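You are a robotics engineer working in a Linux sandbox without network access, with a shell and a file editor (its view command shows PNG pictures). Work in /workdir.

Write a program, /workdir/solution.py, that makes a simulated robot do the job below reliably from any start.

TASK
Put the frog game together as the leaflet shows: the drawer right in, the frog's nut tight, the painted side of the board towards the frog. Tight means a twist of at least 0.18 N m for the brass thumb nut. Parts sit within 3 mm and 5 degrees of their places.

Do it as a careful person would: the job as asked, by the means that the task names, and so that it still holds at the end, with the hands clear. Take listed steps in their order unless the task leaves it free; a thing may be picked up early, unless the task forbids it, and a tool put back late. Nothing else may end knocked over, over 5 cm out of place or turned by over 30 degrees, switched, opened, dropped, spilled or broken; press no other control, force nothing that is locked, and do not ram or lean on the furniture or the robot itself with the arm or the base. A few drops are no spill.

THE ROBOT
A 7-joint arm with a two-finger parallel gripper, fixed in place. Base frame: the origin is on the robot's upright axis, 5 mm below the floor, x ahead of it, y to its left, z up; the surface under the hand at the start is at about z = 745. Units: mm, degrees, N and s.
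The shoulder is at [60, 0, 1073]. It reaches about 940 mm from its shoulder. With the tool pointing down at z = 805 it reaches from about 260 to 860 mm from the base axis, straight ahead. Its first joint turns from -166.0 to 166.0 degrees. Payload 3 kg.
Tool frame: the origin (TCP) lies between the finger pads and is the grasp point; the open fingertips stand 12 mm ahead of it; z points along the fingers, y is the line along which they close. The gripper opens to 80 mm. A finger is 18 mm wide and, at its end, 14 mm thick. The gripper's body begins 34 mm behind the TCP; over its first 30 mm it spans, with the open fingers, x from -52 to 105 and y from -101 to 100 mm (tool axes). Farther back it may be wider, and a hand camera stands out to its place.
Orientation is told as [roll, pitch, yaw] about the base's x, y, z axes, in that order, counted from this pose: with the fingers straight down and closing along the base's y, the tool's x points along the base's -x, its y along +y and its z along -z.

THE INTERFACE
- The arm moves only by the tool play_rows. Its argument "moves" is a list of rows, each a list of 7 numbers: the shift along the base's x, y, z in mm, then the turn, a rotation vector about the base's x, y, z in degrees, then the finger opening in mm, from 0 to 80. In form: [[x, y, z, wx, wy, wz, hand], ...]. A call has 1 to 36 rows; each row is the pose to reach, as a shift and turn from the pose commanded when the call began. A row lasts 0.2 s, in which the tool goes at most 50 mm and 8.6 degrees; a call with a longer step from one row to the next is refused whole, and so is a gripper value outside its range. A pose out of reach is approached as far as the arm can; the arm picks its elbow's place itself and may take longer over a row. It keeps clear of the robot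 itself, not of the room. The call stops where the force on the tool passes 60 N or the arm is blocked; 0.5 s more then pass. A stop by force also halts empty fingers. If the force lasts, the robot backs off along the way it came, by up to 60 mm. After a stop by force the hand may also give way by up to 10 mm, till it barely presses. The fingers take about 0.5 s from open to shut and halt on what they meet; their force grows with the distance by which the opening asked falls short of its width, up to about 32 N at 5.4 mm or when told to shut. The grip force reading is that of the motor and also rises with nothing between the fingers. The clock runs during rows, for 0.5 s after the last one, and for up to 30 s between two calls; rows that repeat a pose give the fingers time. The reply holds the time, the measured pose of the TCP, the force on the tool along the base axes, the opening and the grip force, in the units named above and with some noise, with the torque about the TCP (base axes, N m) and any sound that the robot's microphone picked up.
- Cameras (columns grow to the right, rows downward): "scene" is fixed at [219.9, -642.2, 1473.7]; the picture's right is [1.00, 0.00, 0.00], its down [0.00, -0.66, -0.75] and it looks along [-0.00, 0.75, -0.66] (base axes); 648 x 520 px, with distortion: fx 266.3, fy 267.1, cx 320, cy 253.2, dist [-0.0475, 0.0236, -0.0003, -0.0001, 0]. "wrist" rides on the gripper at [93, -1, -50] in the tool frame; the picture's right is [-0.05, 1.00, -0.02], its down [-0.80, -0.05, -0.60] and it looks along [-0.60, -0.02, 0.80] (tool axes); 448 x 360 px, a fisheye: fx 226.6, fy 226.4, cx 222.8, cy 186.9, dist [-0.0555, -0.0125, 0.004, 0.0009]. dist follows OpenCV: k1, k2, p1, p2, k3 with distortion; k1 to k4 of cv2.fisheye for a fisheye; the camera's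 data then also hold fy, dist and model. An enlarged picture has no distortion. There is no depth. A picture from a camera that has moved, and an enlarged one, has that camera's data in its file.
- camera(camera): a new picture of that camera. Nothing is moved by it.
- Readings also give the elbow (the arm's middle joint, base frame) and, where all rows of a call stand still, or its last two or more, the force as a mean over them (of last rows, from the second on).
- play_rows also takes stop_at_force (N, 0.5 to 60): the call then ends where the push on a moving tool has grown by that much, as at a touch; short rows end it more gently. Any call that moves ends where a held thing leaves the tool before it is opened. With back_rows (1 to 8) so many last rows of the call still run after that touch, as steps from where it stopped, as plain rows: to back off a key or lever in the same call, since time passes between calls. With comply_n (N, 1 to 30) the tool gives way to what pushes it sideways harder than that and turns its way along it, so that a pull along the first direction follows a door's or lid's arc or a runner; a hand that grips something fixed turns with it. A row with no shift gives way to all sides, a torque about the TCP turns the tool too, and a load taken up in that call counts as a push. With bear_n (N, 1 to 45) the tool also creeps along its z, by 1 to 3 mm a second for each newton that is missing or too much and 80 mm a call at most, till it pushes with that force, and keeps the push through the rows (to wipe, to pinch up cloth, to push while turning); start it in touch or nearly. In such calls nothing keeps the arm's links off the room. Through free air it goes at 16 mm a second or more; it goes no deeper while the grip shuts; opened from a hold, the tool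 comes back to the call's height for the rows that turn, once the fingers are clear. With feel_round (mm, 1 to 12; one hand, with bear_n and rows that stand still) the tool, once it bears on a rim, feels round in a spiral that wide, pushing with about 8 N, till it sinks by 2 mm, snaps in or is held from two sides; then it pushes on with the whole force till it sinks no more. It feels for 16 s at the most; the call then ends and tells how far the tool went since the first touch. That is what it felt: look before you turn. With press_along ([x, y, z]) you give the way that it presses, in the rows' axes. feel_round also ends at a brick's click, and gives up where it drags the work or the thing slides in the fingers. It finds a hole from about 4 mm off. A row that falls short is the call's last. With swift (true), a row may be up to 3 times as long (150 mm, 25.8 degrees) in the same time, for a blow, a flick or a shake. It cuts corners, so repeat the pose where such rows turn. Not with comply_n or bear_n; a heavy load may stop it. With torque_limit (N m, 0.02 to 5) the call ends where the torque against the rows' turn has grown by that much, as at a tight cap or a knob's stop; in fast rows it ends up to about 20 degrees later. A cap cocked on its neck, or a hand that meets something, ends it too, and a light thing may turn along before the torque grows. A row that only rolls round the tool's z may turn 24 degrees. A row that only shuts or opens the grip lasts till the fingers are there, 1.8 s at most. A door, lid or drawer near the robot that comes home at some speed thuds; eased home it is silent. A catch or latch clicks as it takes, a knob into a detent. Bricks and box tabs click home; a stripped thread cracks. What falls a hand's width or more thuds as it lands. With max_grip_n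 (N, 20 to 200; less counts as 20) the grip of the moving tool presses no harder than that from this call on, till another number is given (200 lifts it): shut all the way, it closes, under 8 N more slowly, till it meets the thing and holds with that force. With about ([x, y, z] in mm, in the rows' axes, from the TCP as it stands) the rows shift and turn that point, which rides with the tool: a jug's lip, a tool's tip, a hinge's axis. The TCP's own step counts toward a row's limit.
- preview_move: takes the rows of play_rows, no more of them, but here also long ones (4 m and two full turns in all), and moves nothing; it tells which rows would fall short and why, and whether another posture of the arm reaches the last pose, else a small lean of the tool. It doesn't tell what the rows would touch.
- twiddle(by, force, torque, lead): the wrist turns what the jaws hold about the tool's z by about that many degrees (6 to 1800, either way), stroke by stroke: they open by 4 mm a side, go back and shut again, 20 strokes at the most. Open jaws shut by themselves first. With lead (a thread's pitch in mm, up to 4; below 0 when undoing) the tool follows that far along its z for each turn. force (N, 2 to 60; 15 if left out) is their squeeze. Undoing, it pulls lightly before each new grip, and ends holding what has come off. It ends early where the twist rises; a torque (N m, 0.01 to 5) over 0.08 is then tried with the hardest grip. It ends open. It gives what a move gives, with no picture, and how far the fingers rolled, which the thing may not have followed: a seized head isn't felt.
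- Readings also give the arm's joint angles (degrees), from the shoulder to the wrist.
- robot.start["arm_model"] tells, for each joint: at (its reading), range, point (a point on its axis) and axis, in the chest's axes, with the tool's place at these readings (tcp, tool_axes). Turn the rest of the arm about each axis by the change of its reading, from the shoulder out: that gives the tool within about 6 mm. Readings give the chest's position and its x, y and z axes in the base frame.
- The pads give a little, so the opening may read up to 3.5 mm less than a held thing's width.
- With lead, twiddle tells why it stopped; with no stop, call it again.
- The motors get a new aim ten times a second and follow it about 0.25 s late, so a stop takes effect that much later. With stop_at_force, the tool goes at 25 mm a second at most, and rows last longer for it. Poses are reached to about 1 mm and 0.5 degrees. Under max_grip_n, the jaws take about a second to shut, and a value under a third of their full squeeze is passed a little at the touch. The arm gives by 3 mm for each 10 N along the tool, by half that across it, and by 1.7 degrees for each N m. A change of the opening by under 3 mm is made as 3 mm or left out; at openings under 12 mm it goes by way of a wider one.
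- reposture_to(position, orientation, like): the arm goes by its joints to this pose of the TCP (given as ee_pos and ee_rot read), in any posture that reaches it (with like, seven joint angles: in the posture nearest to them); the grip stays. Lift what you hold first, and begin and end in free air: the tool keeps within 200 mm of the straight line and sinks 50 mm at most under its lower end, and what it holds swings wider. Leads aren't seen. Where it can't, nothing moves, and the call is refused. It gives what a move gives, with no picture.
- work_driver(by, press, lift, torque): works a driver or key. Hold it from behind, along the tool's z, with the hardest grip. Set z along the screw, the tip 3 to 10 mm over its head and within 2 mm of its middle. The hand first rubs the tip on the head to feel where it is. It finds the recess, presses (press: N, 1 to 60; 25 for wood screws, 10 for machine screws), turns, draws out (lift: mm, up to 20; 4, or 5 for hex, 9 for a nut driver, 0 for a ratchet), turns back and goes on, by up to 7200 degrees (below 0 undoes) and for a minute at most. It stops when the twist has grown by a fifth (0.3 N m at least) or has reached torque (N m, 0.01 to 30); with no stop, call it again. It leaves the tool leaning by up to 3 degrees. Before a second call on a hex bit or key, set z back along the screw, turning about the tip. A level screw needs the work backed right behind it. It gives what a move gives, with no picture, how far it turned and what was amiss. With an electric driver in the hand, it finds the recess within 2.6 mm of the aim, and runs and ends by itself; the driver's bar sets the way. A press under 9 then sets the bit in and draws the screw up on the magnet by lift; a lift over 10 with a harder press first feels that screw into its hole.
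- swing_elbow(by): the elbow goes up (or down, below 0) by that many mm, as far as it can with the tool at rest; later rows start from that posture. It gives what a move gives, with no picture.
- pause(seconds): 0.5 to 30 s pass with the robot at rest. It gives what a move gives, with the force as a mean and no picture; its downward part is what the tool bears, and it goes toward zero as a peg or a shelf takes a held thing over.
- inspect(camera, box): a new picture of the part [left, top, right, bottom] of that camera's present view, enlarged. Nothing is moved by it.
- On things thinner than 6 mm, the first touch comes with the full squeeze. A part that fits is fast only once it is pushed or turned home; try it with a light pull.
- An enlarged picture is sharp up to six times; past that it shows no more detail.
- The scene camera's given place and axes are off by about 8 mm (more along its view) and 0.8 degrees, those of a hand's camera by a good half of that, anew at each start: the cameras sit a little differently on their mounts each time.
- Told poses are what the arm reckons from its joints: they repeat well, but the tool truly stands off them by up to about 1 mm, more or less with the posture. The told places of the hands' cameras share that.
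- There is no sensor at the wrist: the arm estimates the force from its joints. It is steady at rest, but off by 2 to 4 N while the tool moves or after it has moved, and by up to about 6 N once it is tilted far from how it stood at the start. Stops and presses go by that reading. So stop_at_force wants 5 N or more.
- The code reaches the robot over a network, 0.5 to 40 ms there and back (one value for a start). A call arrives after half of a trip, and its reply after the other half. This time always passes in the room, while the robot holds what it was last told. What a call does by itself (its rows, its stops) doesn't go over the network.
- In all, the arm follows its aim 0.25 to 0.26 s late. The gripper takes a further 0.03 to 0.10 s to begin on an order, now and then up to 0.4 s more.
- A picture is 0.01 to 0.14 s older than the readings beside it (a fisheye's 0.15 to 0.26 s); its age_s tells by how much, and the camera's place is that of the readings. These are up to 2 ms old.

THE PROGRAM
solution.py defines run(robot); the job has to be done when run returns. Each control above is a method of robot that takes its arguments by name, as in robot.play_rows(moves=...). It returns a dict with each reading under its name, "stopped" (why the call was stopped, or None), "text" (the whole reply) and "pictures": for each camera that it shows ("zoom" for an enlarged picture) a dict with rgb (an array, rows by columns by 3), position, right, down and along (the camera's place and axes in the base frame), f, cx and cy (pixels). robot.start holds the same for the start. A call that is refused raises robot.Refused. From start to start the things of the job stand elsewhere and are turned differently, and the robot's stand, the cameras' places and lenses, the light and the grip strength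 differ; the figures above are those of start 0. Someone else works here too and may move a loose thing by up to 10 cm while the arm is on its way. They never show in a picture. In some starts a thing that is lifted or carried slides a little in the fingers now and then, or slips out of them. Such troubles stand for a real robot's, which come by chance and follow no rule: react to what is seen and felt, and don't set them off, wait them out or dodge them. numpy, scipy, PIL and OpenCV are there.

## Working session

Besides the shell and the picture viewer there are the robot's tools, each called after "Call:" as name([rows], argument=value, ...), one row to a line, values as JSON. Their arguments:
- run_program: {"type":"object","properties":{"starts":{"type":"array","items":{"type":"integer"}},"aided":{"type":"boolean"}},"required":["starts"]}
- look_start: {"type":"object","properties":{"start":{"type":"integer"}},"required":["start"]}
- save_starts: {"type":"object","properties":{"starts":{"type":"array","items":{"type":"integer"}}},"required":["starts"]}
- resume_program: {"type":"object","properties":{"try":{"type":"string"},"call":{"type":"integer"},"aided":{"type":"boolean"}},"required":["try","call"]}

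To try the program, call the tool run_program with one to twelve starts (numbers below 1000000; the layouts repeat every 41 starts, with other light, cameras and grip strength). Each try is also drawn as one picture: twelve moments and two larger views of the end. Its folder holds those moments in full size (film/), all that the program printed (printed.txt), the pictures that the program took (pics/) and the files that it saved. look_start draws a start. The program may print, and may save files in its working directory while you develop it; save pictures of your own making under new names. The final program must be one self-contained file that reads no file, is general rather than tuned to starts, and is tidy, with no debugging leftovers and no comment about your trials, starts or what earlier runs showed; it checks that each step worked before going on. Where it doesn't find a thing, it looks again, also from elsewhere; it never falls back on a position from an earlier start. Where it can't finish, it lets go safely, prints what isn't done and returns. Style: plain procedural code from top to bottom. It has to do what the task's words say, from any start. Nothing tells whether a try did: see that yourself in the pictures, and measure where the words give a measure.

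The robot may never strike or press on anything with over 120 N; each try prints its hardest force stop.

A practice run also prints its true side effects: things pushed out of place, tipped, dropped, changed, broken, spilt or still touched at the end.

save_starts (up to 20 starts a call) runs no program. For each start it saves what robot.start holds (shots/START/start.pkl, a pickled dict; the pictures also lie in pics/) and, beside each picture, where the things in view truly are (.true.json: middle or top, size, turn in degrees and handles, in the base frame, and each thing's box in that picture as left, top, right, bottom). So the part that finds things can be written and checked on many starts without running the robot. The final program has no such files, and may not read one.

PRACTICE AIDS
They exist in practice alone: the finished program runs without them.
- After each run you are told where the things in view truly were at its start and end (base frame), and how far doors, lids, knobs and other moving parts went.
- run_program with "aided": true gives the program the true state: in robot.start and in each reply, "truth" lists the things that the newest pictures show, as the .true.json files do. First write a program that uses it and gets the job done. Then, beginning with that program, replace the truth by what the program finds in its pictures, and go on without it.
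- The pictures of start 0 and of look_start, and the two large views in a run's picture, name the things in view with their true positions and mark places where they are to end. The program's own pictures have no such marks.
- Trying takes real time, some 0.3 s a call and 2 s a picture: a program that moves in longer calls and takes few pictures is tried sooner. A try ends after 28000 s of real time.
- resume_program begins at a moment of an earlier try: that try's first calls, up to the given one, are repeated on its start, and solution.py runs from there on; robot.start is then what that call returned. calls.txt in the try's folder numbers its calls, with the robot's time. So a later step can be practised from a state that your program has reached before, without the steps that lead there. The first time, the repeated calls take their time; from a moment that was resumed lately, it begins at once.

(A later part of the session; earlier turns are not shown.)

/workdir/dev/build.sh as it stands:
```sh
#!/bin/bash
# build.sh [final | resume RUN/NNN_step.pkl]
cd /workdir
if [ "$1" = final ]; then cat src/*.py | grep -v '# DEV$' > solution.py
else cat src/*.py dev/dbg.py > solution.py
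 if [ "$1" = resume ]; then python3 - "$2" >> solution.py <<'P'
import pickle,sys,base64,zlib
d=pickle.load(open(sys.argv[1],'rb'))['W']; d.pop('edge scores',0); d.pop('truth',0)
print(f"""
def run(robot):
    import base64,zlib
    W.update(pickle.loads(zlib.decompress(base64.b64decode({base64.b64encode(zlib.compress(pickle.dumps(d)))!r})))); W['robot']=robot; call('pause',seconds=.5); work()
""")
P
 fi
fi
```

```bash
cd /workdir && cat src/50_handling.py src/60_room.py
```

```text
# ---------------------------------------------------------------- picking up and putting down

# In the case's frame: where each part belongs, and how far it may be turned there.
SEATS = {"drawer": (0, -13.5, -60, [0]), "frog": (0, 20, 0, [0]), "nut": (62, 20, 4, [0, 180]),
         "wheel": (0, -45, 28, [0, 180]), "first hoop": (-80, -45, -11, [0, 180]),
         "second hoop": (80, -45, -11, [0, 180]), "board": (0, 67.5, 0, [0])}
# Where a small part is taken when it lies askew or in a corner, the best place first.
WAISTS = {"frog": [(0, -13, 39), (55, 0, 2)], "nut": [(0, 0, 9)], "hoop": [(0, 0, 34)], "wheel": [(0, 0, 9)]}
# How far a part may sit off in the fingers, along and about the hand's axes, and how much more once it has slid.
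PLAY = {"drawer": ((0.3, 0.05, 0.1, 0.03, 1.5, 0.03), (4, 0, 4, 0, 5, 0)),
        "board": ((0.3, 0.6, 0.1, 0.2, 1.5, 0.2), (0.3, 0, 4, 0, 5, 0)),
        "nut": ((0.05, 0.3, 4, 0.05, 0.05, 0.05), 0),
        "other": ((0.5, 0.3, 0.1, 0.15, 0.4, 2), (0.5, 0, 4, 0, 5, 0))}
STROKE = 60  # the hand can turn this far on the nut without meeting the frog


def seats_of(name):
    *point, yaws = SEATS[name]
    spins = range(-48, 49, 12) if name == "wheel" else [0]
    return [upright(*np.array(point) * W["k"], yaw) @ turn(x=spin) for yaw in yaws for spin in spins]


def drawer_in_by(depth):
    """The held drawer's pose in the case's frame, with its back that deep in the opening."""
    return shift(0, depth - 161.5 * W["k"], -57.5 * W["k"])


def grips_of(name):
    """The ways to hold a part. Each has the hand's pose in the part's frame as it takes hold and once the
    pads have squared the part, the width gripped and a price."""
    def family(point, yaws, most_lean, width, price=0.0, roll=0.0, back=0.0):
        return [{"take": upright(*point, yaw) @ turn(x=roll) @ turn(y=lean) @ shift(z=back),
                 "hold": upright(*point, STROKE / 2 if name == "nut" else yaw) @ turn(y=lean) @ shift(z=back),
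                 "width": width * k, "price": price + (lean / 12) ** 2 + abs(roll)}
                for yaw in yaws for lean in range(-most_lean, most_lean + 1, 12)]

    k = W["k"]
    if name == "drawer":
        return [g for s in SIDES for g in family((37.5 * k * s, -15, 41 * k - 14), (-90, 90), 24, 6)]
    if name == "frog":
        return [g for up in (3, 6) for g in family((0, -13 * k, 38 * k + up), (-90, 90), 72, 39, up - 3)]
    if name == "nut":
        return family((0, 0, 14 * k + 4), range(0, 360, 15), 0, 24)
    if name == "wheel":  # by the axle's ends, or by two paddles
        return family((0, 0, 0), (-90, 90), 48, 62, back=6) + family((0, 0, 11 * k), (0, 180), 36, 26, 60, back=5)
    if name == "board":
        return [g for x, roll, yaw in product((-75, -60, -45, 45, 60, 75), range(-18, 19, 6), (0, 180))
                for g in family((x * k, 0, 120 * k - 12), [yaw], 36, 8,
                                (x / 45) ** 2 + 8 * ((x > 0) == (yaw == 0)), roll)]
    # A hoop is held across its legs or by its crown.
    return family((0, 0, 64.8 * k - 28), (-90, 90), 36, 54) + family((0, 0, 61 * k), (0, 180), 24, 6, 15, back=3)


def grip_from(name, hand, span, price):
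    """The grip on what lies between the fingers at a pose of the hand, raised till their tips clear the table."""
    x, y, z = place(inverse(hand) @ W["at"][name], body(name)[1] * W["k"]).T
    y = y[(np.abs(x) < 11) & (np.abs(y) < span) & (z > -14)]
    width, hand = np.ptp(y), hand @ shift(y=(y.min() + y.max()) / 2)
    tips = place(hand, corners((-9.3, 9.3), (-width / 2 - 23, width / 2 + 23), [-12.2]))
    rise = max(0, W["table"] + 1 - tips[:, 2].min())
    take = inverse(W["at"][name]) @ shift(z=rise) @ hand
    return {"take": take, "hold": take, "width": width, "price": price + rise if width < 70 else np.inf, "loose": True}


def leaning_grips(name, spin):
    """Grips by which a tumbled part can be turned up, closing spin degrees off its x."""
    pose, grips = W["at"][name] @ upright(*np.array(WAISTS[kind_of(name)][0]) * W["k"], spin), []
    slope = np.degrees(np.arcsin(pose[2, 0]))
    for side, lean, askew, back in product(SIDES, range(-24, 55, 6), np.arange(0, min(abs(slope), 16) + 1, 8), (0, 7)):
        roll = side * (slope - np.sign(slope) * askew)
        hand = upright(*pose[:3, 3], yaw_of(pose) - 90 * side) @ turn(x=roll) @ turn(y=lean) @ shift(z=back)
        grips.append(grip_from(name, hand, 32, (lean / 12) ** 2 + askew + back))
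    return grips


def loose_grips(name):
    """Grips from above, turned and leaning any way, that only serve to get a small part into the open."""
    pose, k, grips = W["at"][name], W["k"], []
    waists = enumerate(place(pose, np.array(WAISTS[kind_of(name)]) * k))
    for (rank, middle), angle, side in product(waists, range(0, 181, 15), SIDES):
        across, span = yaw_of(pose) + angle, 45
        if kind_of(name) == "hoop":  # by its wire
            radial = pose @ shift(z=38 * k) @ turn(y=-angle)
            middle, across, span = place(radial, 24 * k * X), yaw_of(radial), 10
        for lean, roll in product((0, -18, 15, 27, 39), (0, -20, 20)):
            hand = upright(*middle, across + 90 * side) @ turn(x=roll) @ turn(y=lean)
            grip = grip_from(name, hand, span, abs(wrap(4 * angle)) / 10 + abs(lean) / 4 + abs(roll) / 2)
            grips.append(dict(grip, price=grip["price"] + 15 + 2 * rank * grip["width"]))  # a plate, square on
    return grips


def grips_with_seats(name):
    """The part's grips, each with its best seat and the trouble of bringing the part there added to its price."""
    known, grips, things = {}, [], all_but(name)
    seats = [drawer_in_by(55)] if name == "drawer" else seats_of(name)
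    also = {"drawer": [shift(y=-65)], "nut": [turn(z=-STROKE)]}.get(name, [])
    for grip in grips_of(name):
        options = []
        for seat in seats:
            poses = [W["at"]["case"] @ seat @ change @ grip["hold"] for change in (np.eye(4), *also)]
            key = tuple(poses[0].round(2).flat)
            if key not in known:
                known[key] = sum(trouble(pose, grip["width"] + 9, things) for pose in poses)
            options.append(dict(grip, seat=seat, price=grip["price"] + known[key] + (tilt_of(poses[0]) / 24) ** 2))
        grips.append(min(options, key=lambda option: option["price"]))
    return grips


def easiest(grips, name, things):
    """The least troublesome grip on a part among the things, and its cost."""
    least, best = np.inf, None
    for grip in sorted(grips, key=lambda grip: grip["price"]):
        if grip["price"] < least:
            total = grip["price"] + trouble(things[name] @ grip["take"], min(80, grip["width"] + 16), things)
            if total < least:
                least, best = total, grip
    return best, least


def holding(grip):
    return W["gap"] > 2 and ("loose" in grip or -3.5 < W["gap"] - grip["width"] < 6)


def pick_up(name, grip):
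    """Take a part, looking at it on the way down, and lift it. False if it has moved or isn't in the fingers."""
    def over(height):
        return shift(z=height) @ W["at"][name] @ grip["take"]

    W["opening"], planned = 80, W["at"][name]
    if travel(aloft(over(55))) or not look(name):
        return False
    if off_by(planned, W["at"][name])[0] > 3 and easiest([grip], name, W["at"])[0] is None:
        return False
    if off_by(W["hand"], over(55))[0] > 15 and (feel(over(55)) or not look(name)):
        return False
    W["opening"] = grip["width"] + 16
    move(over(55), over(55))
    feel(over(0))
    W["failed poses"].append(over(0))  # till it holds
    if not near(W["hand"], over(0), 2.5, 3):
        log("blocked", name, six(inverse(over(0)) @ W["hand"]), W["joints"])  # DEV
        return False
    settle(over(0))
    fingers(0)
    miss = inverse(W["hand"]) @ over(0)
    log("grip", name, W["gap"], grip["width"], six(miss), "" if holding(grip) else "BAD")  # DEV
    if holding(grip):
        W["failed poses"].pop()
        W["taken from"] = W["at"].pop(name)
        W["seated"].discard(name)
        W["held"][name] = shift(miss[0, 3], 0, miss[2, 3]) @ turn(y=rotvec(miss)[1]) @ inverse(grip["hold"])
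        move(shift(z=30) @ W["hand"], step=5)
    return holding(grip)


def let_go():
    """Open the fingers a little and draw them up out of the way."""
    fingers(W["gap"] + 9)
    for name in list(W["held"]):
        W["at"][name] = W["hand"] @ W["held"].pop(name)
    move(shift(z=25) @ W["hand"], step=8)
    travel(aloft(W["hand"]))


def measure_load(name, grip):
    """See how the part sits in the fingers by now. False if it has gone or can't be made out."""
    hand, held, big = W["hand"], W["held"][name], name in ("drawer", "board")
    pic = enlarged(around(name, hand @ held, 10))
    if not holding(grip):
        return False
    pic["like"]["blue"] = pic["like"]["pale blue"]  # the board is seen at a grazing angle
    shown = "bore" if name == "nut" else name  # only that stands out against the frog's brass plate
    slack, sliding = PLAY.get(name, PLAY["other"])
    pose, quality = fit([pic], shown, hand @ held, slack, (3, 1.5, 1), hand)
    starts = [shift(z=-down) @ hand @ turn(y=tipped) @ held for down, tipped in product((0, 10, 20), (0, -12, 12))]
    slid = max((fit([pic], shown, start, np.add(slack, sliding), (12, 8, 4, 2, 1.2, 1), hand)
                for start in starts[:1 if name == "nut" else None]), key=lambda found: found[1])
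    if slid[1] > quality + (0.08 if name == "board" else 0.2):
        log("SLID", quality, slid[1])  # DEV
        pose, quality = slid
    dump(pic, "held_" + name, (shown, pose), old=hand @ held, quality=quality, pivot=hand)  # DEV
    known_better = name in ("drawer", "nut") and near(pose @ inverse(held), hand, 3.5 if big else 2, 2 if big else 6)
    if quality > 0.25 and not known_better:
        W["held"][name] = inverse(hand) @ pose
    return quality > 0.25


def put_down(name, pose):
    """Set the held part down at a pose and let go. False if it slipped out on the way or nothing bears it there."""
    frame, tilted = upright(*pose[:3, 3], bearing(pose[:3, 3])), tilt_of(pose) > 5  # a tilted part gives way unfelt
    hand = min((frame @ turn(y=-lean) @ inverse(frame) @ pose @ inverse(W["held"][name]) for lean in range(0, 19, 3)),
               key=lambda hand: max(1.2, strain(hand)))
    landed = (travel(aloft(hand)) or feel(shift(z=22) @ hand)
              or feel(shift(z=-1.5 if tilted else -14) @ hand, force=6, step=1.5) or tilted)
    if not landed:
        W["top"][1][1] += 40  # the table's near edge lies farther in
    elif W["gap"] > 2:
        let_go()
    return name not in W["held"]


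def plan_aside(name, grips, rest, later=(), path=(), limit=np.inf):
    """One of the grips, and a free place on the table, off the case's path, for a part to rest at, where one
    of the later grips costs less than the limit. Empty if there is none."""
    grips = [dict(grip, take=grip["hold"], price=easiest([grip], name, W["at"])[1], first=grip) for grip in grips]
    (frame, low, high), things, options = W["top"], all_but(name), []
    things.update({"moved case": pose for pose in path[-1:]})
    spots = place(frame, corners(np.arange(low[0], high[0], 30), np.arange(low[1], high[1], 30), [0]))
    outline, way_in = (corners(np.linspace(-half - 6, half + 6, 15), np.linspace(front - 6, back + 6, 15), [0])
                       for half, front, back, _ in zones()[:2])
    taken = KDTree(np.vstack([*(place(pose, body(other)[1][::3] * W["k"]) for other, pose in things.items()),
                              *(place(pose, outline) for pose in path),
                              *(place(pose, way_in) for pose in path[-1:])])[:, :2])
    size = np.linalg.norm(points_of(name, rest)[:, :2], axis=1).max()
    room = np.minimum(taken.query(spots[:, :2])[0], np.minimum(30 - overhang(spots), max(size + 70, 120)))
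    order = np.argsort(np.linalg.norm(spots - W["at"][name][:3, 3], axis=1) - 8 * room)
    for (x, y, _), yaw in product(spots[order[:120]], range(0, 360, 30)):
        if len(options) > 15 or all(grip["price"] == np.inf for grip in grips):
            break
        pose = upright(x, y, 0, yaw) @ rest
        skin = place(pose, body(name)[1][::7] * W["k"])
        if overhang(skin).max() < -15 and taken.query(skin[:, :2])[0].min() > 12 < gaps_round(name, pose, things).min():
            grip, there = easiest(grips, name, {**things, name: pose})
            onward = easiest(later, name, {**things, name: pose})[1] if grip and later else 0
            if grip and onward < limit:
                options.append((there + onward + len(options) / 5, grip["first"], pose))
    if options or later: log("aside", name, round(tilt_of(rest)), len(options), *[(round(o[0]), six(o[2])) for o in sorted(options, key=lambda o: o[0])[:1]])  # DEV
    return min(options, key=lambda option: option[0], default=[0])[1:]


def set_aside(name, grip, pose):
    square = "loose" not in grip
    if not (pick_up(name, grip) and (not square or measure_load(name, grip)) and put_down(name, pose)):
        return False
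    if square or see_how_it_lies(name, W["at"][name]):
        return True
    give_up_for_lost(name, W["at"][name])
    return False


def upset(name):
    return kind_of(name) in TUMBLED and tilt_of(W["at"][name]) > 25


def plan_laying(name, path=(), limit=np.inf):
    """How to lay a part down elsewhere. An upset one is turned up as far as the hand can, else taken into the open."""
    if not upset(name):
        grips = grips_of(name)
        if kind_of(name) in WAISTS and easiest(grips, name, W["at"])[1] > 100:
            grips += loose_grips(name)
        return plan_aside(name, grips, rests_of(name)[0], grips_with_seats(name), path, limit)
    pose, later = W["at"][name], []
    spin = heading(pose[2]) - 90 if abs(pose[2, 0]) > 0.5 else 0  # where its x is steep, the fingers close level
    grips = leaning_grips(name, spin)
    tilts = [0] if kind_of(name) == "hoop" else [0, 12, 24, 36, 90, 102, 108]  # let go, they rock to a rest
    for tilt in sorted({side * tilt for tilt in tilts for side in SIDES if tilt < tilt_of(pose) - 20}, key=abs):
        rest = shift(z=3 * (name == "nut")) @ resting(name, turn(x=tilt) @ turn(z=-spin))
        fitting = [grip for grip in grips if over_table(rest @ grip["hold"], grip["width"] + 16)]
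        plan = plan_aside(name, fitting, rest, path=path)
        if plan:
            return plan
        later += [dict(grip, price=abs(tilt)) for grip in fitting]
    return plan_aside(name, grips + loose_grips(name), shift(*-pose[:2, 3]) @ pose, later, path)


# ---------------------------------------------------------------- making room

def zones():
    """Rectangles in the case's frame that have to be free of things higher than a height: the case itself,
    the drawer's way in, the hand that brings it, and the hand over the seats."""
    k, past = W["k"], 1000 * ("drawer" in W["seated"])
    return [(125 * k, -80 * k, 80 * k, -9), (113 * k + 6, -243 * k - 22, 0, past - 9),
            (37.5 * k + 101, -161.5 * k - 150, -80 * k, past + 60), (80 * k + 104, -110, 20 * k + 105, 115 * k)]


def plan_room():
    """The cheapest way to slide the case to where the work can be done: its poses along the way (just the
    present one if it may stay) and the small parts that have to be moved first."""
    def gaps(names, zone, *more):
        half, front, back, height = zone
        points = np.vstack([*(place(at[name], body(name)[1] * k) for name in names), *more, [9e3, 0, 9e3]])
        points = points[points[:, 2] > W["table"] + height]
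        points = points[np.unique((points[:, :2] / 8).round(), axis=0, return_index=True)[1]]
        result = []
        for frame in frames:
            (px, py, _), (sx, sy, _) = (np.float32(np.moveaxis(v @ frame[:3, :3], -1, 0)) for v in (points, spots))
            result.append(np.maximum(np.abs(px - sx[..., None]) - np.float32(half),
                                     np.abs(py - sy[..., None] - np.float32(front + back) / 2)
                                     - np.float32(back - front) / 2).min(-1))
        return np.array(result)

    def everywhere(point):
        return np.array([spots + place(frame, point) for frame in frames])

    def pinch(gap, wanted, price):
        return price * ramp(gap, wanted, 0) ** 2 + 40 * np.maximum(0, -gap)

    def grasp(name, case_pose):
        grips = loose_grips(name) if upset(name) else grips_of(name)
        return easiest(grips, name, {**all_but("drawer", *W["seated"]), "case": case_pose})

    at, k, case = all_but("case", *W["seated"]), W["k"], W["at"]["case"]
    frames = [turn(z=yaw_of(case) + a) for a in range(-200, 201, 5)]
    spots, here = level_grid(case[:3, 3], 18, 10), (40, 18, 18)
    small = [name for name in ("wheel", "frog", "nut") if name in at]
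    fixed = [name for name in at if name not in (*small, "drawer")]
    outline, way_in, *hand_zones = zones()

    passing = gaps(set(at) - set(small), outline)
    inland = -np.max([overhang(everywhere(corner)) for corner in corners((-125, 125), (-80, 80), [0]) * k], 0)
    toll = pinch(passing, 22, 8) + pinch(inland, 15, 3)
    stay = pinch(passing, 60, 12) + pinch(inland - 5, 20, 15) + pinch(gaps(fixed, way_in), 20, 20)
    stay += sum(pinch(gaps(fixed, zone), 20, 12) for zone in hand_zones)
    swept, barring = ({name: gaps([name], zone) for name in small} for zone in (outline, way_in))
    for name in small:
        toll += 3 * (swept[name] < 14)
        stay += 22 * ramp(np.minimum(barring[name], swept[name] - 10), 15, 3) + 8 * ramp(swept[name], 60, 10)
    for name in (set(at) & set(SEATS)) - {"drawer"}:
        grip, ease = grasp(name, shift(z=-999))
        if grasp(name, case)[1] > ease + 50:  # the case has to make way for the hand
            hand = place(at[name] @ grip["take"], body(80)[1])
            stay += pinch(gaps([], outline, hand[hand[:, 2] < W["table"] + 130 * k]), 20, 20)
            toll += 300 * (gaps([name], outline) < min(14, gaps([name], outline)[here]))
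    way_out, board = (everywhere(point)[..., :2] - SHOULDER[:2] for point in ((0, -210 * k, 0), (0, 67.5 * k, 0)))
    stay += pinch(235 - np.abs(np.linalg.norm(way_out, axis=-1) - 545), 50, 15)
    stay += pinch(790 - np.linalg.norm(board, axis=-1), 50, 15)
    twist = np.reshape([yaw_of(frame) for frame in frames], (-1, 1, 1)) - heading(np.moveaxis(board, -1, 0))
    if "board" in at:  # it can't be put down for a new grip, so one grip has to do at both ends
        grips = grips_of("board")
        starts = [min(300, easiest([g for g in grips if side * g["hold"][1, 1] > 0], "board", all_but("case"))[1])
                  for side in (1, -1)]
        stay += np.min([start - min(starts) + pinch(150 - np.abs(wrap(twist + yaw - 45)), 20, 15)
                        for start, yaw in zip(starts, (0, 180))], 0)

    steps = corners(*[(-1, 0, 1)] * 3).astype(int)
    lengths = np.linalg.norm(steps, axis=1)
    cost = np.full(toll.shape, 1e6)
    cost[here] = 0
    for _ in range(70):
        cost = np.minimum(cost, ndimage.grey_erosion(cost, structure=-lengths.reshape(3, 3, 3)) + toll)
    total = 0.5 * cost + stay + 25 * (cost > 0)
    nodes = [np.unravel_index(np.argmin(total), total.shape)]
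    log("room", total.min(), stay[nodes[0]], stay[here])  # DEV
    while nodes[0] != here:
        before = np.clip(nodes[0] + steps, 0, np.array(cost.shape) - 1)
        nodes.insert(0, tuple(before[np.argmin(cost[tuple(before.T)] + lengths + 1e6 * (lengths == 0))]))
    path = [shift(*spots[row, column]) @ frames[i] for i, row, column in nodes]
    return path, [name for name in small
                  if barring[name][nodes[-1]] < 3 or grasp(name, path[-1])[1] > grasp(name, case)[1] + 50
                  or any(swept[name][node] < min(14, swept[name][here]) for node in nodes)]


def slide_case(path):
    """Slide the case along the path, as far as one grip goes, with the fingers in two holes of its deck."""
    def reach(grip):
        troubles = [trouble(pose @ grip, 65 * k, all_but("case", *W["seated"])) for pose in path] + [np.inf]
        return np.argmax(np.isinf(troubles))

    k, case, W["opening"] = W["k"], W["at"]["case"], 80
    grip = max((shift(-80 * k, -12.5 * k, 1) @ turn(y=13) @ turn(z=yaw) for yaw in (0, 180)), key=reach)
    path = path[:reach(grip)]
    log("slide", len(path), yaw_of(grip))  # DEV
    if len(path) < 2 or travel(aloft(case @ grip)) or not look("case") or off_by(case, W["at"]["case"])[0] > 6:
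        return False
    fingers(65 * k - 14.5)
    if feel(shift(z=25) @ W["at"]["case"] @ grip, W["at"]["case"] @ grip):
        return False
    fingers(0)
    log("in holes", W["gap"] / k)  # DEV
    if abs(W["gap"] - 39 * k) > 6:
        return False
    raised = [shift(z=5) @ pose @ grip for pose in path]  # flat on its feet, the case would dig in
    stopped = feel(*raised, path[-1] @ grip, force=30, step=2.5)
    log("slid", stopped, W["gap"] / k, W["force"], W["torque"])  # DEV
    note("case", upright(*(W["hand"] @ inverse(grip))[:2, 3], case[2, 3], yaw_of(W["hand"] @ inverse(grip))))
    let_go()
    fingers(80)
    return look("case") and not stopped


def make_room():
    """Clear the drawer's way into the case, and the hand's way to the parts."""
    for _ in range(8):
        path, in_the_way = plan_room()
        if in_the_way:
            plan = plan_laying(in_the_way[0], path)
            done = plan and set_aside(in_the_way[0], *plan)
        elif len(path) > 1:
            done = slide_case(path)
        else:
            return True
        if not done:
            break
    return False
```

```bash
cd /workdir && cat src/70_job.py dev/dbg.py
```

```text
# ---------------------------------------------------------------- the steps of the leaflet

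# The drawer comes up again, for a look, since the work on the case may shake it out a little.
STEPS = ["drawer", "frog", "nut", "drawer", "wheel", "first hoop", "second hoop", "board", "drawer"]
# How high over its seat a part first meets the case, and how low it comes once it has found its way in.
ENTRIES = {"frog": (16, 3.5), "nut": (12, 9.3), "wheel": (18, 3.5), "hoop": (11, 3), "board": (50, 6)}
PROBES = [(0, 0, 0), (0, 0, 0), (1.2, 0, 0), (-1.2, 0, 0), (0, 0, 1), (0, 0, -1)]  # x, y and yaw tried in turn


def hand_for(name, pose_in_case):
    return W["at"]["case"] @ pose_in_case @ inverse(W["held"][name])


def bring_over(name, grip, pose_in_case):
    """Carry the held part to high over a pose in the case, and measure both."""
    for _ in range(3):
        if travel(aloft(hand_for(name, pose_in_case))) or not measure_load(name, grip):
            return False
        if look("case"):
            return (trouble(hand_for(name, shift(z=1) @ grip["seat"]), grip["width"], W["at"]) < np.inf
                    and not travel(aloft(hand_for(name, pose_in_case))))
        find_again()
    return False


def lower_in(name, grip):
    """Lower the held part into its seat. True if it is felt to stop down there."""
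    def height():
        return (W["hand"] - hand_for(name, grip["seat"]))[2, 3]

    mouth, low = np.array(ENTRIES[kind_of(name)]) * W["k"]
    above = shift(z=mouth + 5) @ grip["seat"]
    if not bring_over(name, grip, above):
        return False
    for x, y, yaw in PROBES:
        if height() < mouth + 5:
            move(shift(z=mouth + 8 - height()) @ W["hand"], step=5)
        elif feel(shift(z=3) @ hand_for(name, above)):
            move(shift(z=12) @ W["hand"], step=5)
        if not measure_load(name, grip):
            return False
        if not look("case"):
            if not bring_over(name, grip, above):
                return False
            continue
        start = shift(*place(turn(z=yaw_of(W["hand"])), [x, y, 0])) @ hand_for(name, above @ turn(z=yaw))
        settle(start)
        touched = feel(shift(z=-1.2 * mouth - 11) @ start, force=8, step=2.5)
        if touched and holding(grip) and low < height() < mouth + 3 and name not in ("wheel", "board"):
            log("stuck", name, height())  # DEV
            play([np.zeros(6)] * 2, bear_n=12, feel_round=3, press_along=[0, 0, -1])
            touched = feel(shift(z=-10) @ W["hand"], force=8, step=2.5)
        log("lowered", name, (x, yaw), six(inverse(W["at"]["case"] @ grip["seat"]) @ W["hand"] @ W["held"][name]))  # DEV
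        if touched and holding(grip) and height() < low:
            return True
    W["failed poses"].append(hand_for(name, grip["seat"]))
    return False


def screw_down():
    """Turn the nut down its stud, stroke by stroke, till it has stood a twist well over 0.18 N m four times."""
    grip = grips_of("nut")[0]
    if off_by(W["hand"], W["at"]["nut"] @ grip["hold"])[0] > 20:
        W["opening"] = grip["width"] + 12
        if travel(aloft(W["at"]["nut"] @ grip["hold"])) or not look("case"):
            return False
        if not feel(*(shift(z=z) @ W["at"]["nut"] @ grip["hold"] for z in (30, 2))):
            fingers(0)
        if not holding(grip):
            let_go()
            if look("case"):
                give_up_for_lost("nut", W["at"]["nut"])
            return False
    seated, W["opening"] = W["at"]["nut"] @ grip["hold"], grip["width"] + 12
    start, stops = upright(*W["hand"][:3, 3], yaw_of(seated)), 0
    for turns in np.arange(0, 10, STROKE / 360):
        if turns:
            start[2, 3] = max(start[2, 3] - STROKE / 360, seated[2, 3])
            move(start, step_turn=8)
        torque = 0.28 if turns < 9 else 0.21  # smooth pads slip before the higher one
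        stopped = call("twiddle", by=STROKE, force=60, torque=torque, lead=1.0)["stopped"]
        stops += "torque" in (stopped or "")
        if stops or not turns: log("twiddled", turns, six(inverse(seated) @ W["hand"]), W["gap"])  # DEV
        if stops == 4 or W["gap"] < grip["width"]:
            break
    let_go()
    return stops == 4


def start_drawer(grip):
    """Put the held drawer's back into the opening. True if it went in."""
    def held_squarely():
        return measure_load("drawer", grip) and near(inverse(W["held"]["drawer"]), grip["hold"], 6, 3.5)

    before = drawer_in_by(-8)
    if travel(aloft(hand_for("drawer", before))) or not held_squarely() or feel(hand_for("drawer", before)):
        return False
    for side, up in ((0, 0), (0, -1.8), (1.2, 0), (-1.2, 0), (0, 1.8)):
        if not held_squarely():
            return False
        offset = shift(side, 0, up)
        settle(hand_for("drawer", offset @ before))
        if not feel(hand_for("drawer", offset @ drawer_in_by(15)), force=6, step=1.5):
            feel(hand_for("drawer", offset @ grip["seat"]), force=7, step=4)
        log("drawer", side, up, six(inverse(W["at"]["case"] @ grip["seat"]) @ W["hand"] @ W["held"]["drawer"]))  # DEV
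        if off_by(W["hand"], hand_for("drawer", grip["seat"]))[0] < 20:
            return True
        move(hand_for("drawer", before), step=8)
    return False


def drawer_depth():
    """How far the drawer, as last seen, is in its opening; 0 if it isn't."""
    pose = inverse(W["at"]["case"] @ drawer_in_by(0)) @ W["at"]["drawer"]
    return pose[1, 3] if abs(pose[0, 3]) < 15 and abs(yaw_of(pose)) < 8 and 0 < pose[1, 3] < 200 else 0


def push_drawer():
    """Push the drawer home by its knob, with the fingers shut, till the case itself begins to slide."""
    def pusher(y, stance):
        return W["at"]["case"] @ shift(0, y, 2 - 38 * k) @ stance

    def leeway(stance):
        return gaps_round(0, pusher(home, stance), all_but("drawer")).min()

    def awkward(stance):
        return max(4, trouble(pusher(out, stance), 0, W["at"]) + strain(pusher(home, stance)) + 12 / leeway(stance))

    k, depth, W["opening"] = W["k"], drawer_depth(), 0
    out, home = (depth - 10 if depth > 140 * k else min(depth, 55)) - 243 * k - 24, -95 * k - 10
    stances = [turn(x=lean) @ turn(z=yaw) for lean in (20, 14, 26, 35, 45) for yaw in (90, -90)]
    stance = min((stance for stance in stances if leeway(stance) > 0), key=awkward, default=None)
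    if stance is not None: log("stance", six(stance)[3:], awkward(stance), leeway(stance))  # DEV
    if stance is None or travel(aloft(pusher(out, stance))) or not look("case") or feel(pusher(out, stance)):
        return False
    feel(pusher(home + 4, stance), force=25, step=4)
    short = home - place(inverse(W["at"]["case"]), W["hand"][:3, 3])[1]
    log("pushed", short, W["force"])  # DEV
    W["at"]["drawer"] = W["at"]["case"] @ shift(y=-short * (short > 4)) @ seats_of("drawer")[0]
    move(shift(*(-20 * W["at"]["case"][:3, 1])) @ W["hand"], step=8)
    return short <= 4


def choose_grip(name):
    """A grip that does from where a part lies to its seat, after making room or laying it anew. None if it fails."""
    if name == "drawer" and not make_room():
        return None
    for _ in range(5):
        grip, cost = (None, np.inf) if upset(name) else easiest(grips_with_seats(name), name, W["at"])
        plan = cost > 60 and name not in ("board", *W["racked"]) and plan_laying(name, limit=cost - 30)
        if not plan:
            log("plan", name, cost, grip and (six(grip["take"]), yaw_of(grip["seat"])))  # DEV
            if grip or "first hoop" in W["seated"] or not make_room():  # that hoop bars the holes to slide the case by
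                return grip
        elif not set_aside(name, *plan):
            break
    return None


def bring_in(name):
    """Take a part from where it is to its seat; the nut stays in the fingers. False if something went amiss."""
    grip = choose_grip(name)
    if grip is None:
        return False
    if name == "drawer":  # when held it hides the case from the camera, so the case is measured before and after
        if travel(aloft(W["at"]["case"] @ grip["seat"] @ grip["hold"])) or not look("case"):
            return False
        if not pick_up(name, grip) or not start_drawer(grip):
            return False
        let_go()
        return look("case") and drawer_depth() > 10
    if not pick_up(name, grip) or not lower_in(name, grip):
        return False
    if name != "nut":
        let_go()
    W["held"].clear()
    W["at"][name] = W["at"]["case"] @ grip["seat"]
    return True


def give_up_for_lost(name, last_seen):
    """Have a part sought on the table next time, in any way that it may lie."""
    W["at"][name] = last_seen
    W["seated"].discard(name)
    W["held"].pop(name, None)
    W["racked"].pop(name, None)
    if kind_of(name) in TUMBLED:
        W["fallen"].add(name)


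def sits_right(name, within=3.0):
    """Look whether a part is within so many mm of its seat, from up to three sides."""
    at, W["opening"] = W["at"], 80
    shown = "knob" if name == "drawer" else name
    slant, distance = {"drawer": (8, 230), "board": (40, 330)}.get(name, (25, 230))
    spins = {"wheel": range(0, 180, 15), "hoop": (0, -5, 5)}.get(kind_of(name), [0])
    for yaw in (90, 45, 135):
        look_from(points_of(shown, at[name]).mean(0), distance,
                  yaw_of(at["case"]) + yaw + np.array([0, -30, 30, -60, 60]), slant)
        if not look("case"):
            find_again()
            continue
        pic = enlarged(around(shown, at[name], 15))
        pose, quality = max((fit([pic], shown, at[name] @ turn(x=spin), (3, 3, 0.03, 0.02, 0.02, 0.5), (3, 1.5, 1))
                             for spin in spins), key=lambda found: found[1])
        off = points_of(shown, pose).mean(0) - points_of(shown, at[name]).mean(0)
        off = np.linalg.norm(off @ at["case"][:3, 1] if name == "drawer" else off)
        dump(pic, "sits_" + name, (shown, pose))  # DEV
        log("sits", name, quality, off, tilt_of(pose), name == "board" and paint_in_front([pic], pose))  # DEV
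        if quality < 0.3:
            continue
        if name == "board" and paint_in_front([pic], pose) < 0:
            at[name] = pose @ turn(z=180)
            return False
        if kind_of(name) == "hoop" and tilt_of(pose) > 3:
            at[name] = pose
            return False
        if off < within:
            return True
    give_up_for_lost(name, at[name])
    return False


def put_in(name):
    """One go at fitting a part, from where the last one left it."""
    if name not in W["at"]:
        return False
    in_seat = any(near(W["at"][name], W["at"]["case"] @ seat, 0.1, 0.1) for seat in seats_of(name))
    if not (in_seat or (name == "drawer" and drawer_depth() > 10) or bring_in(name)):
        return False
    W["seated"].add(name)
    W["racked"].pop(name, None)
    W["fallen"].discard(name)
    if name == "drawer":
        return push_drawer() and sits_right(name, 2.2)
    if name == "nut":
        return screw_down()
    return sits_right(name)


def clear_hand():
    """Put back what the hand still holds, or note that it has fallen, and raise the hand."""
    for name in list(W["held"]):
        if W["gap"] < 2 or not put_down(name, W["taken from"]):
            give_up_for_lost(name, W["taken from"])
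    let_go()


def work():
    """Fit the parts in the leaflet's order, with several goes at each. Stops at the first that won't go in."""
    for name in STEPS:
        if name in W["done"] and not sits_right(name, 0.7):
            W["done"].remove(name)
        for _ in range(8 * (name not in W["done"])):
            dump(W["wide"], "step_" + name)  # DEV
            if put_in(name):
                W["done"].append(name)
                break
            log("AMISS", name)  # DEV
            clear_hand()
            find_again()
        if name not in W["done"]:
            return


def run(robot):
    W.update(robot=robot, opening=80, k=1.0, table=745.0, mount=np.zeros(6), overviews=0, at={}, held={},
             racked={"first hoop": -1, "second hoop": 1}, fallen=set(), seated=set(), done=[])
    W["failed poses"] = []
    try:
        call("pause", seconds=0.5)
        if survey():
            log(W["mount"], W["k"], W["table"], *W["scores"].values())  # DEV
            work()
    except robot.Refused as refusal:
        print("The robot refused a call:", refusal)
        with suppress(robot.Refused):
            clear_hand()
    if len(W["done"]) < len(SEATS):
        print("Not fitted:", ", ".join(name for name in SEATS if name not in W["done"]))
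import pickle
np.set_printoptions(precision=2,suppress=True,linewidth=200)
def six(p): return np.r_[p[:3,3],rotvec(p)]
def log(*a):
    t=' '.join(f'{x:.2f}' if isinstance(x,(float,np.floating)) else str(x) for x in a)
    if 'robot' in W: open('log.txt','a').write(f"[{W.get('n',0)}] {t}\n")
    else: print(t)
def scene(P,rad,name):
    if 'sc' not in W: W['sc']=W['robot'].start['pictures'].get('scene') or call('camera',camera='scene')['pictures']['scene']
    pic=W['sc']; d=np.asarray(P,float)-pic['position']; x,y,z=d@pic['right'],d@pic['down'],d@pic['along']
    u,v=x/z,y/z; k=pic['dist']; r2=u*u+v*v; g=1+k[0]*r2+k[1]*r2**2; u,v=pic['cx']+pic['f']*u*g,pic['cy']+pic['f']*v*g; h=pic['f']*rad/z
    try: cv2.imwrite(name+'.png',call('inspect',camera='scene',box=[float(x) for x in (u-h*1.25,v-h,u+h*1.25,v+h)])['pictures']['zoom']['rgb'][:,:,::-1])
    except W['robot'].Refused as e: print(e)
def state(): 
    import copy
    d={k:copy.deepcopy(v) for k,v in W.items() if k not in ('robot','wide','sc')}
    if 'wide' in W: d['wide']={k:v for k,v in W['wide'].items() if k not in('like','image','clear')}; d['wide']['rgb']=np.zeros((360,448,0))
    return d
def dump(pic,name,*things,old=None,quality=None,pivot=None):
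    if 'robot' not in W: return
    name=f"{W['n']:03d}_{name}".replace(' ','_')
    if old is not None:
        f=old if pivot is None else pivot; log(name,six(inverse(f)@things[0][1]@inverse(old)@f),quality)
    d={k:v for k,v in pic.items() if k not in('like','image','clear')}; d['gap']=W['gap']; d['things']=things; d['old']=old; d['W']=state()
    pickle.dump(d,open(name+'.pkl','wb'))
_call=call
def call(control,**a):
    r=_call(control,**a); W['n']=W.get('n',0)+1
    if r.get('truth'): W['truth']=r['truth']
    extra=[l for l in r['text'].split('\n') if l.startswith(('sound','heard','note'))]
    if r['stopped'] or extra: log(control,str(r['stopped'])[:110],extra,W['hand'][:3,3],W['force'],'gap',W['gap'],'j',W['joints'][2],W['joints'][6])
    return r
DROPS=['drawer','frog','nut','wheel','first hoop','board']
if 'run' in globals() and '__file__' in globals() and 'cam' not in globals() or 'cam' not in globals():
    _run,_pick_up,_work=run,pick_up,work
    def run(robot):
        W['aided']=bool(robot.start.get('truth')); _run(robot)
    def pick_up(name,grip):
        ok=_pick_up(name,grip)
        if ok and W.get('aided') and name in DROPS and name not in W.setdefault('dropped',[]):
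            W['dropped'].append(name); rng=np.random.default_rng(int(W['hand'][0,3]*10)); h=rng.uniform(0,130); d=unit(W['at']['case'][:3,3]-W['hand'][:3,3])*max(0,h-90)
            log('DROP',name,h+30); move(shift(d[0],d[1],h)@W['hand'])
            call('play_rows',moves=[[0,0,0,0,0,0,float(min(80,W['gap']+4))],[0,0,0,0,0,0,float(min(80,W['gap']+4))],[0,0,25,0,0,0,float(min(80,W['gap']+4))]]); fingers(0)
        return ok
    def work():
        if not W.get('aided'): return _work()
        for name in SEATS:
            for _ in range(4*(name not in W['done'])):
                dump(W["wide"], "step_" + name)
                if put_in(name): W['done'].append(name); break
                log("AMISS", name); clear_hand()
                if name=='board' and _==1: break
                find_again()
        print('not done',[n for n in SEATS if n not in W['done']])
```

```bash
cd /workdir && sed -n 1,22p src/40_survey.py; head -3 runs/036_start86/calls.txt | cut -c1-200; grep -nE "stop|left|thud" runs/036_start86/calls.txt | cut -c1-160 | head -30; ls runs/036_start86/pics | wc -l
```

```text
# ---------------------------------------------------------------- finding the things

COLOURS = {"case": "deck", "board": "blue", "drawer": "wood", "frog": "green", "drilled": "wood",
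           "wheel": "red", "nut": "brass", "hoop": "brass"}
STANDS_AT = {"case": DECK, "board": 6, "wheel": 13}  # heights of the things' frames over the table
# The other ways in which parts come to lie, as turns about their x and y.
TUMBLED = {"frog": [(68, 0), (-90, 0), (-115, 32), (-115, -32), (100, 46), (108, -25), (75, -76), (0, -115), (20, 135)],
           "nut": [(180, 0), (90, 0)], "hoop": [(90, 0), (70, 0), (110, 0)]}
ON_TABLE = ["board", "drawer", "frog", "drilled", "wheel", "nut"]  # the big things are sought first
FLAT = (10, 10, 0.03, 0.02, 0.02, 10)  # the slack of a thing that stands on something


def resting(name, tumble):
    return shift(z=W["table"] - points_of(name, tumble)[:, 2].min()) @ tumble


def rests_of(name):
    """A thing's ways to rest on the table, the usual one first, as poses at x = y = yaw = 0."""
    usual = shift(z=W["table"] + STANDS_AT.get(name, 0) * W["k"])
    return [usual] + [resting(name, turn(*tumble)) for tumble in TUMBLED.get(kind_of(name), [])]


1 1.0 s pause
2 1.9 s play_rows
3 2.9 s pause
298
```

View /workdir/runs/036_start88/film.png

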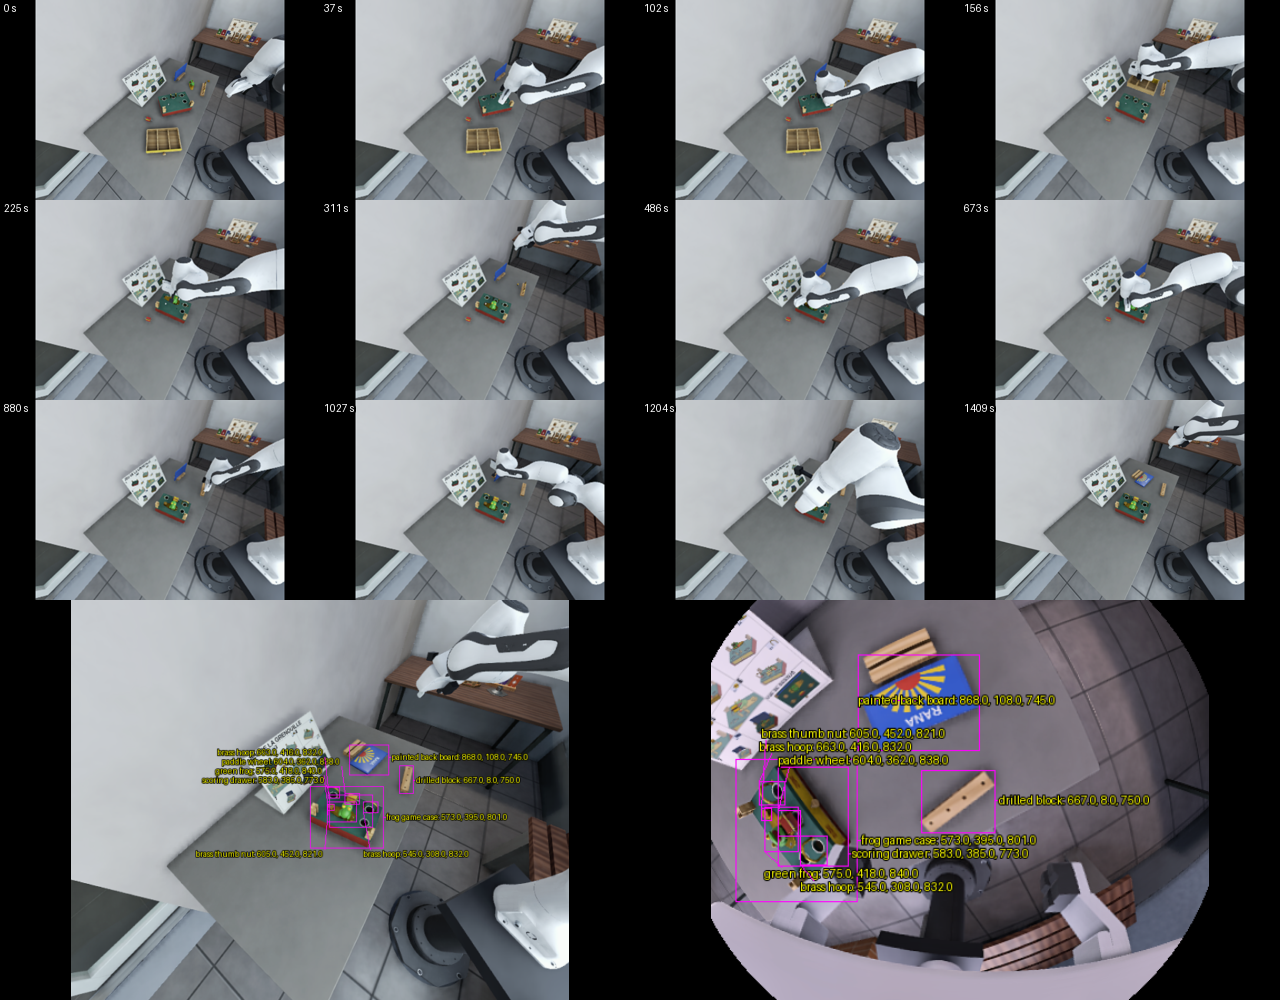

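View /workdir/runs/036_start91/film.png

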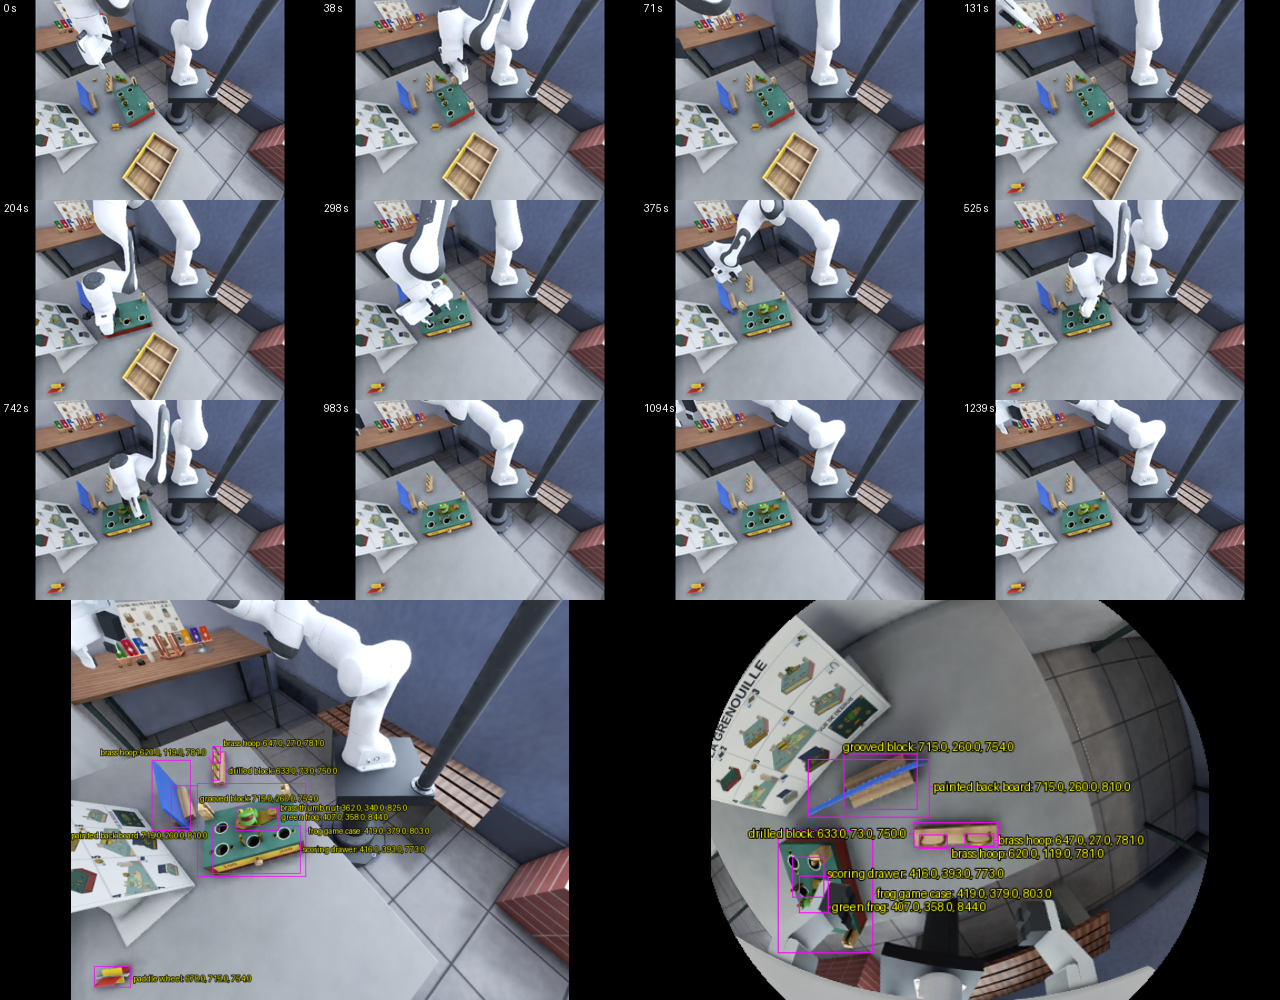

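```bash
cd /workdir && dev/build.sh && cat dev/lg.py dev/show.py dev/ed.py | head -90
```

```text
#!/usr/bin/env python3
# lg.py [-a] run... : the unusual lines of the logs
import sys,re,glob,numpy as np
al='-a' in sys.argv
for r in [d for a in sys.argv[1:] if a[0]!='-' for d in sorted(glob.glob('/workdir/runs/'+a))]:
    print('==',r.split('/')[-1]); sits=[]
    for l in open(r+'/log.txt'):
        l=l.rstrip().replace('stopped in row','row').replace('np.float64','').replace('array','')
        l=re.sub(r'the force on the tool changed by as much as was asked.*?\[\] ','TOUCH ',l); l=re.sub(' +',' ',l).replace('[ ','[').replace(' ]',']').replace(' ,',',')
        l=re.sub(r'(\d\.\d)\d+(?=[ \],].*\])',r'\1',l)
        if not al:
            m=re.match(r'\[\d+\] \d+_(look|held)_(\S+) \[(.*)\] (\S+)',l)
            if m:
                v=np.abs(np.array(m[3].split(),float))
                if v[:3].max()<2 and v[3:5].max()<2 and (v[5]<1.5 or m[2]=='nut') and float(m[4])>0.5: continue
            if re.match(r'\[\d+\] (grip|in holes|slid None|twiddle the twist|tight)',l) and 'BAD' not in l: continue
            if 'TOUCH' in l: last=l; pend=True; sits.append(l); continue
            m=re.match(r'\[\d+\] plan (\D+) (\S+) ',l)
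            if m and float(m[2])<25: continue
            m=re.match(r'\[\d+\] (lowered|drawer) (.*?)\(?0,? 0\)? \[(.*)\]',l)
            if l.split()[1] in('lowered','drawer') and sits: sits.pop()
            if m:
                v=np.abs(np.array(m[3].split(),float))
                if v[:2].max()<1.3 and v[2]<(7.5 if 'nut' in l else 2.2): continue
            m=re.match(r'\[\d+\] sits (\D+) (\S+) (\S+) (\S+)',l)
            if m and float(m[2])>0.5 and float(m[3])<1.5: continue
            m=re.match(r'\[\d+\] pushed (\S+)',l)
            if m and -4.5<float(m[1])<-2: continue
            m=re.match(r'\[\d+\] twiddled (\S+)',l)
            if m and (float(m[1])==0 or 4.6<float(m[1])<6.2): continue
        for s in sits: print(s[:150])
        sits=[]; print(l[:170])
# show.py out cols size pkls...  : draws dumps with their fitted outlines
exec(open('/workdir/dev/off.py').read())
ims=[]
for f in sys.argv[4:]:
    if f.endswith('png'): im=cv2.imread(f)[:,:,::-1].copy()
    else:
        reset(); p=load(f); im=p['rgb'].copy()
        for n,pose in p.get('things',()): draw(p,n,pose,im)
    s=int(sys.argv[3])/im.shape[1]; im=cv2.resize(im,None,fx=s,fy=s,interpolation=cv2.INTER_AREA if s<1 else cv2.INTER_CUBIC)
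    cv2.putText(im,f.split('start')[-1][:-4],(3,12),0,0.4,(255,0,255),1); ims.append(im)
cam.W(sys.argv[1],cam.tile(ims,int(sys.argv[2])))
def sub(f,a,b):
    import glob
    f=glob.glob('/workdir/src/%s*'%f)[0] if '/' not in f else f
    s=open(f).read(); assert s.count(a)==1,(f,a,s.count(a)); open(f,'w').write(s.replace(a,b))
def func(f,name,new):
    import glob,re
    f=glob.glob('/workdir/src/%s*'%f)[0]
    s=open(f).read(); m=re.search(r'^def %s\(.*?(?=\n\n\n|\Z)'%name,s,re.S|re.M); assert m,name
    open(f,'w').write(s[:m.start()]+new.strip('\n')+(s[m.end():] or '\n') if new else s[:m.start()]+s[m.end()+3:])
```

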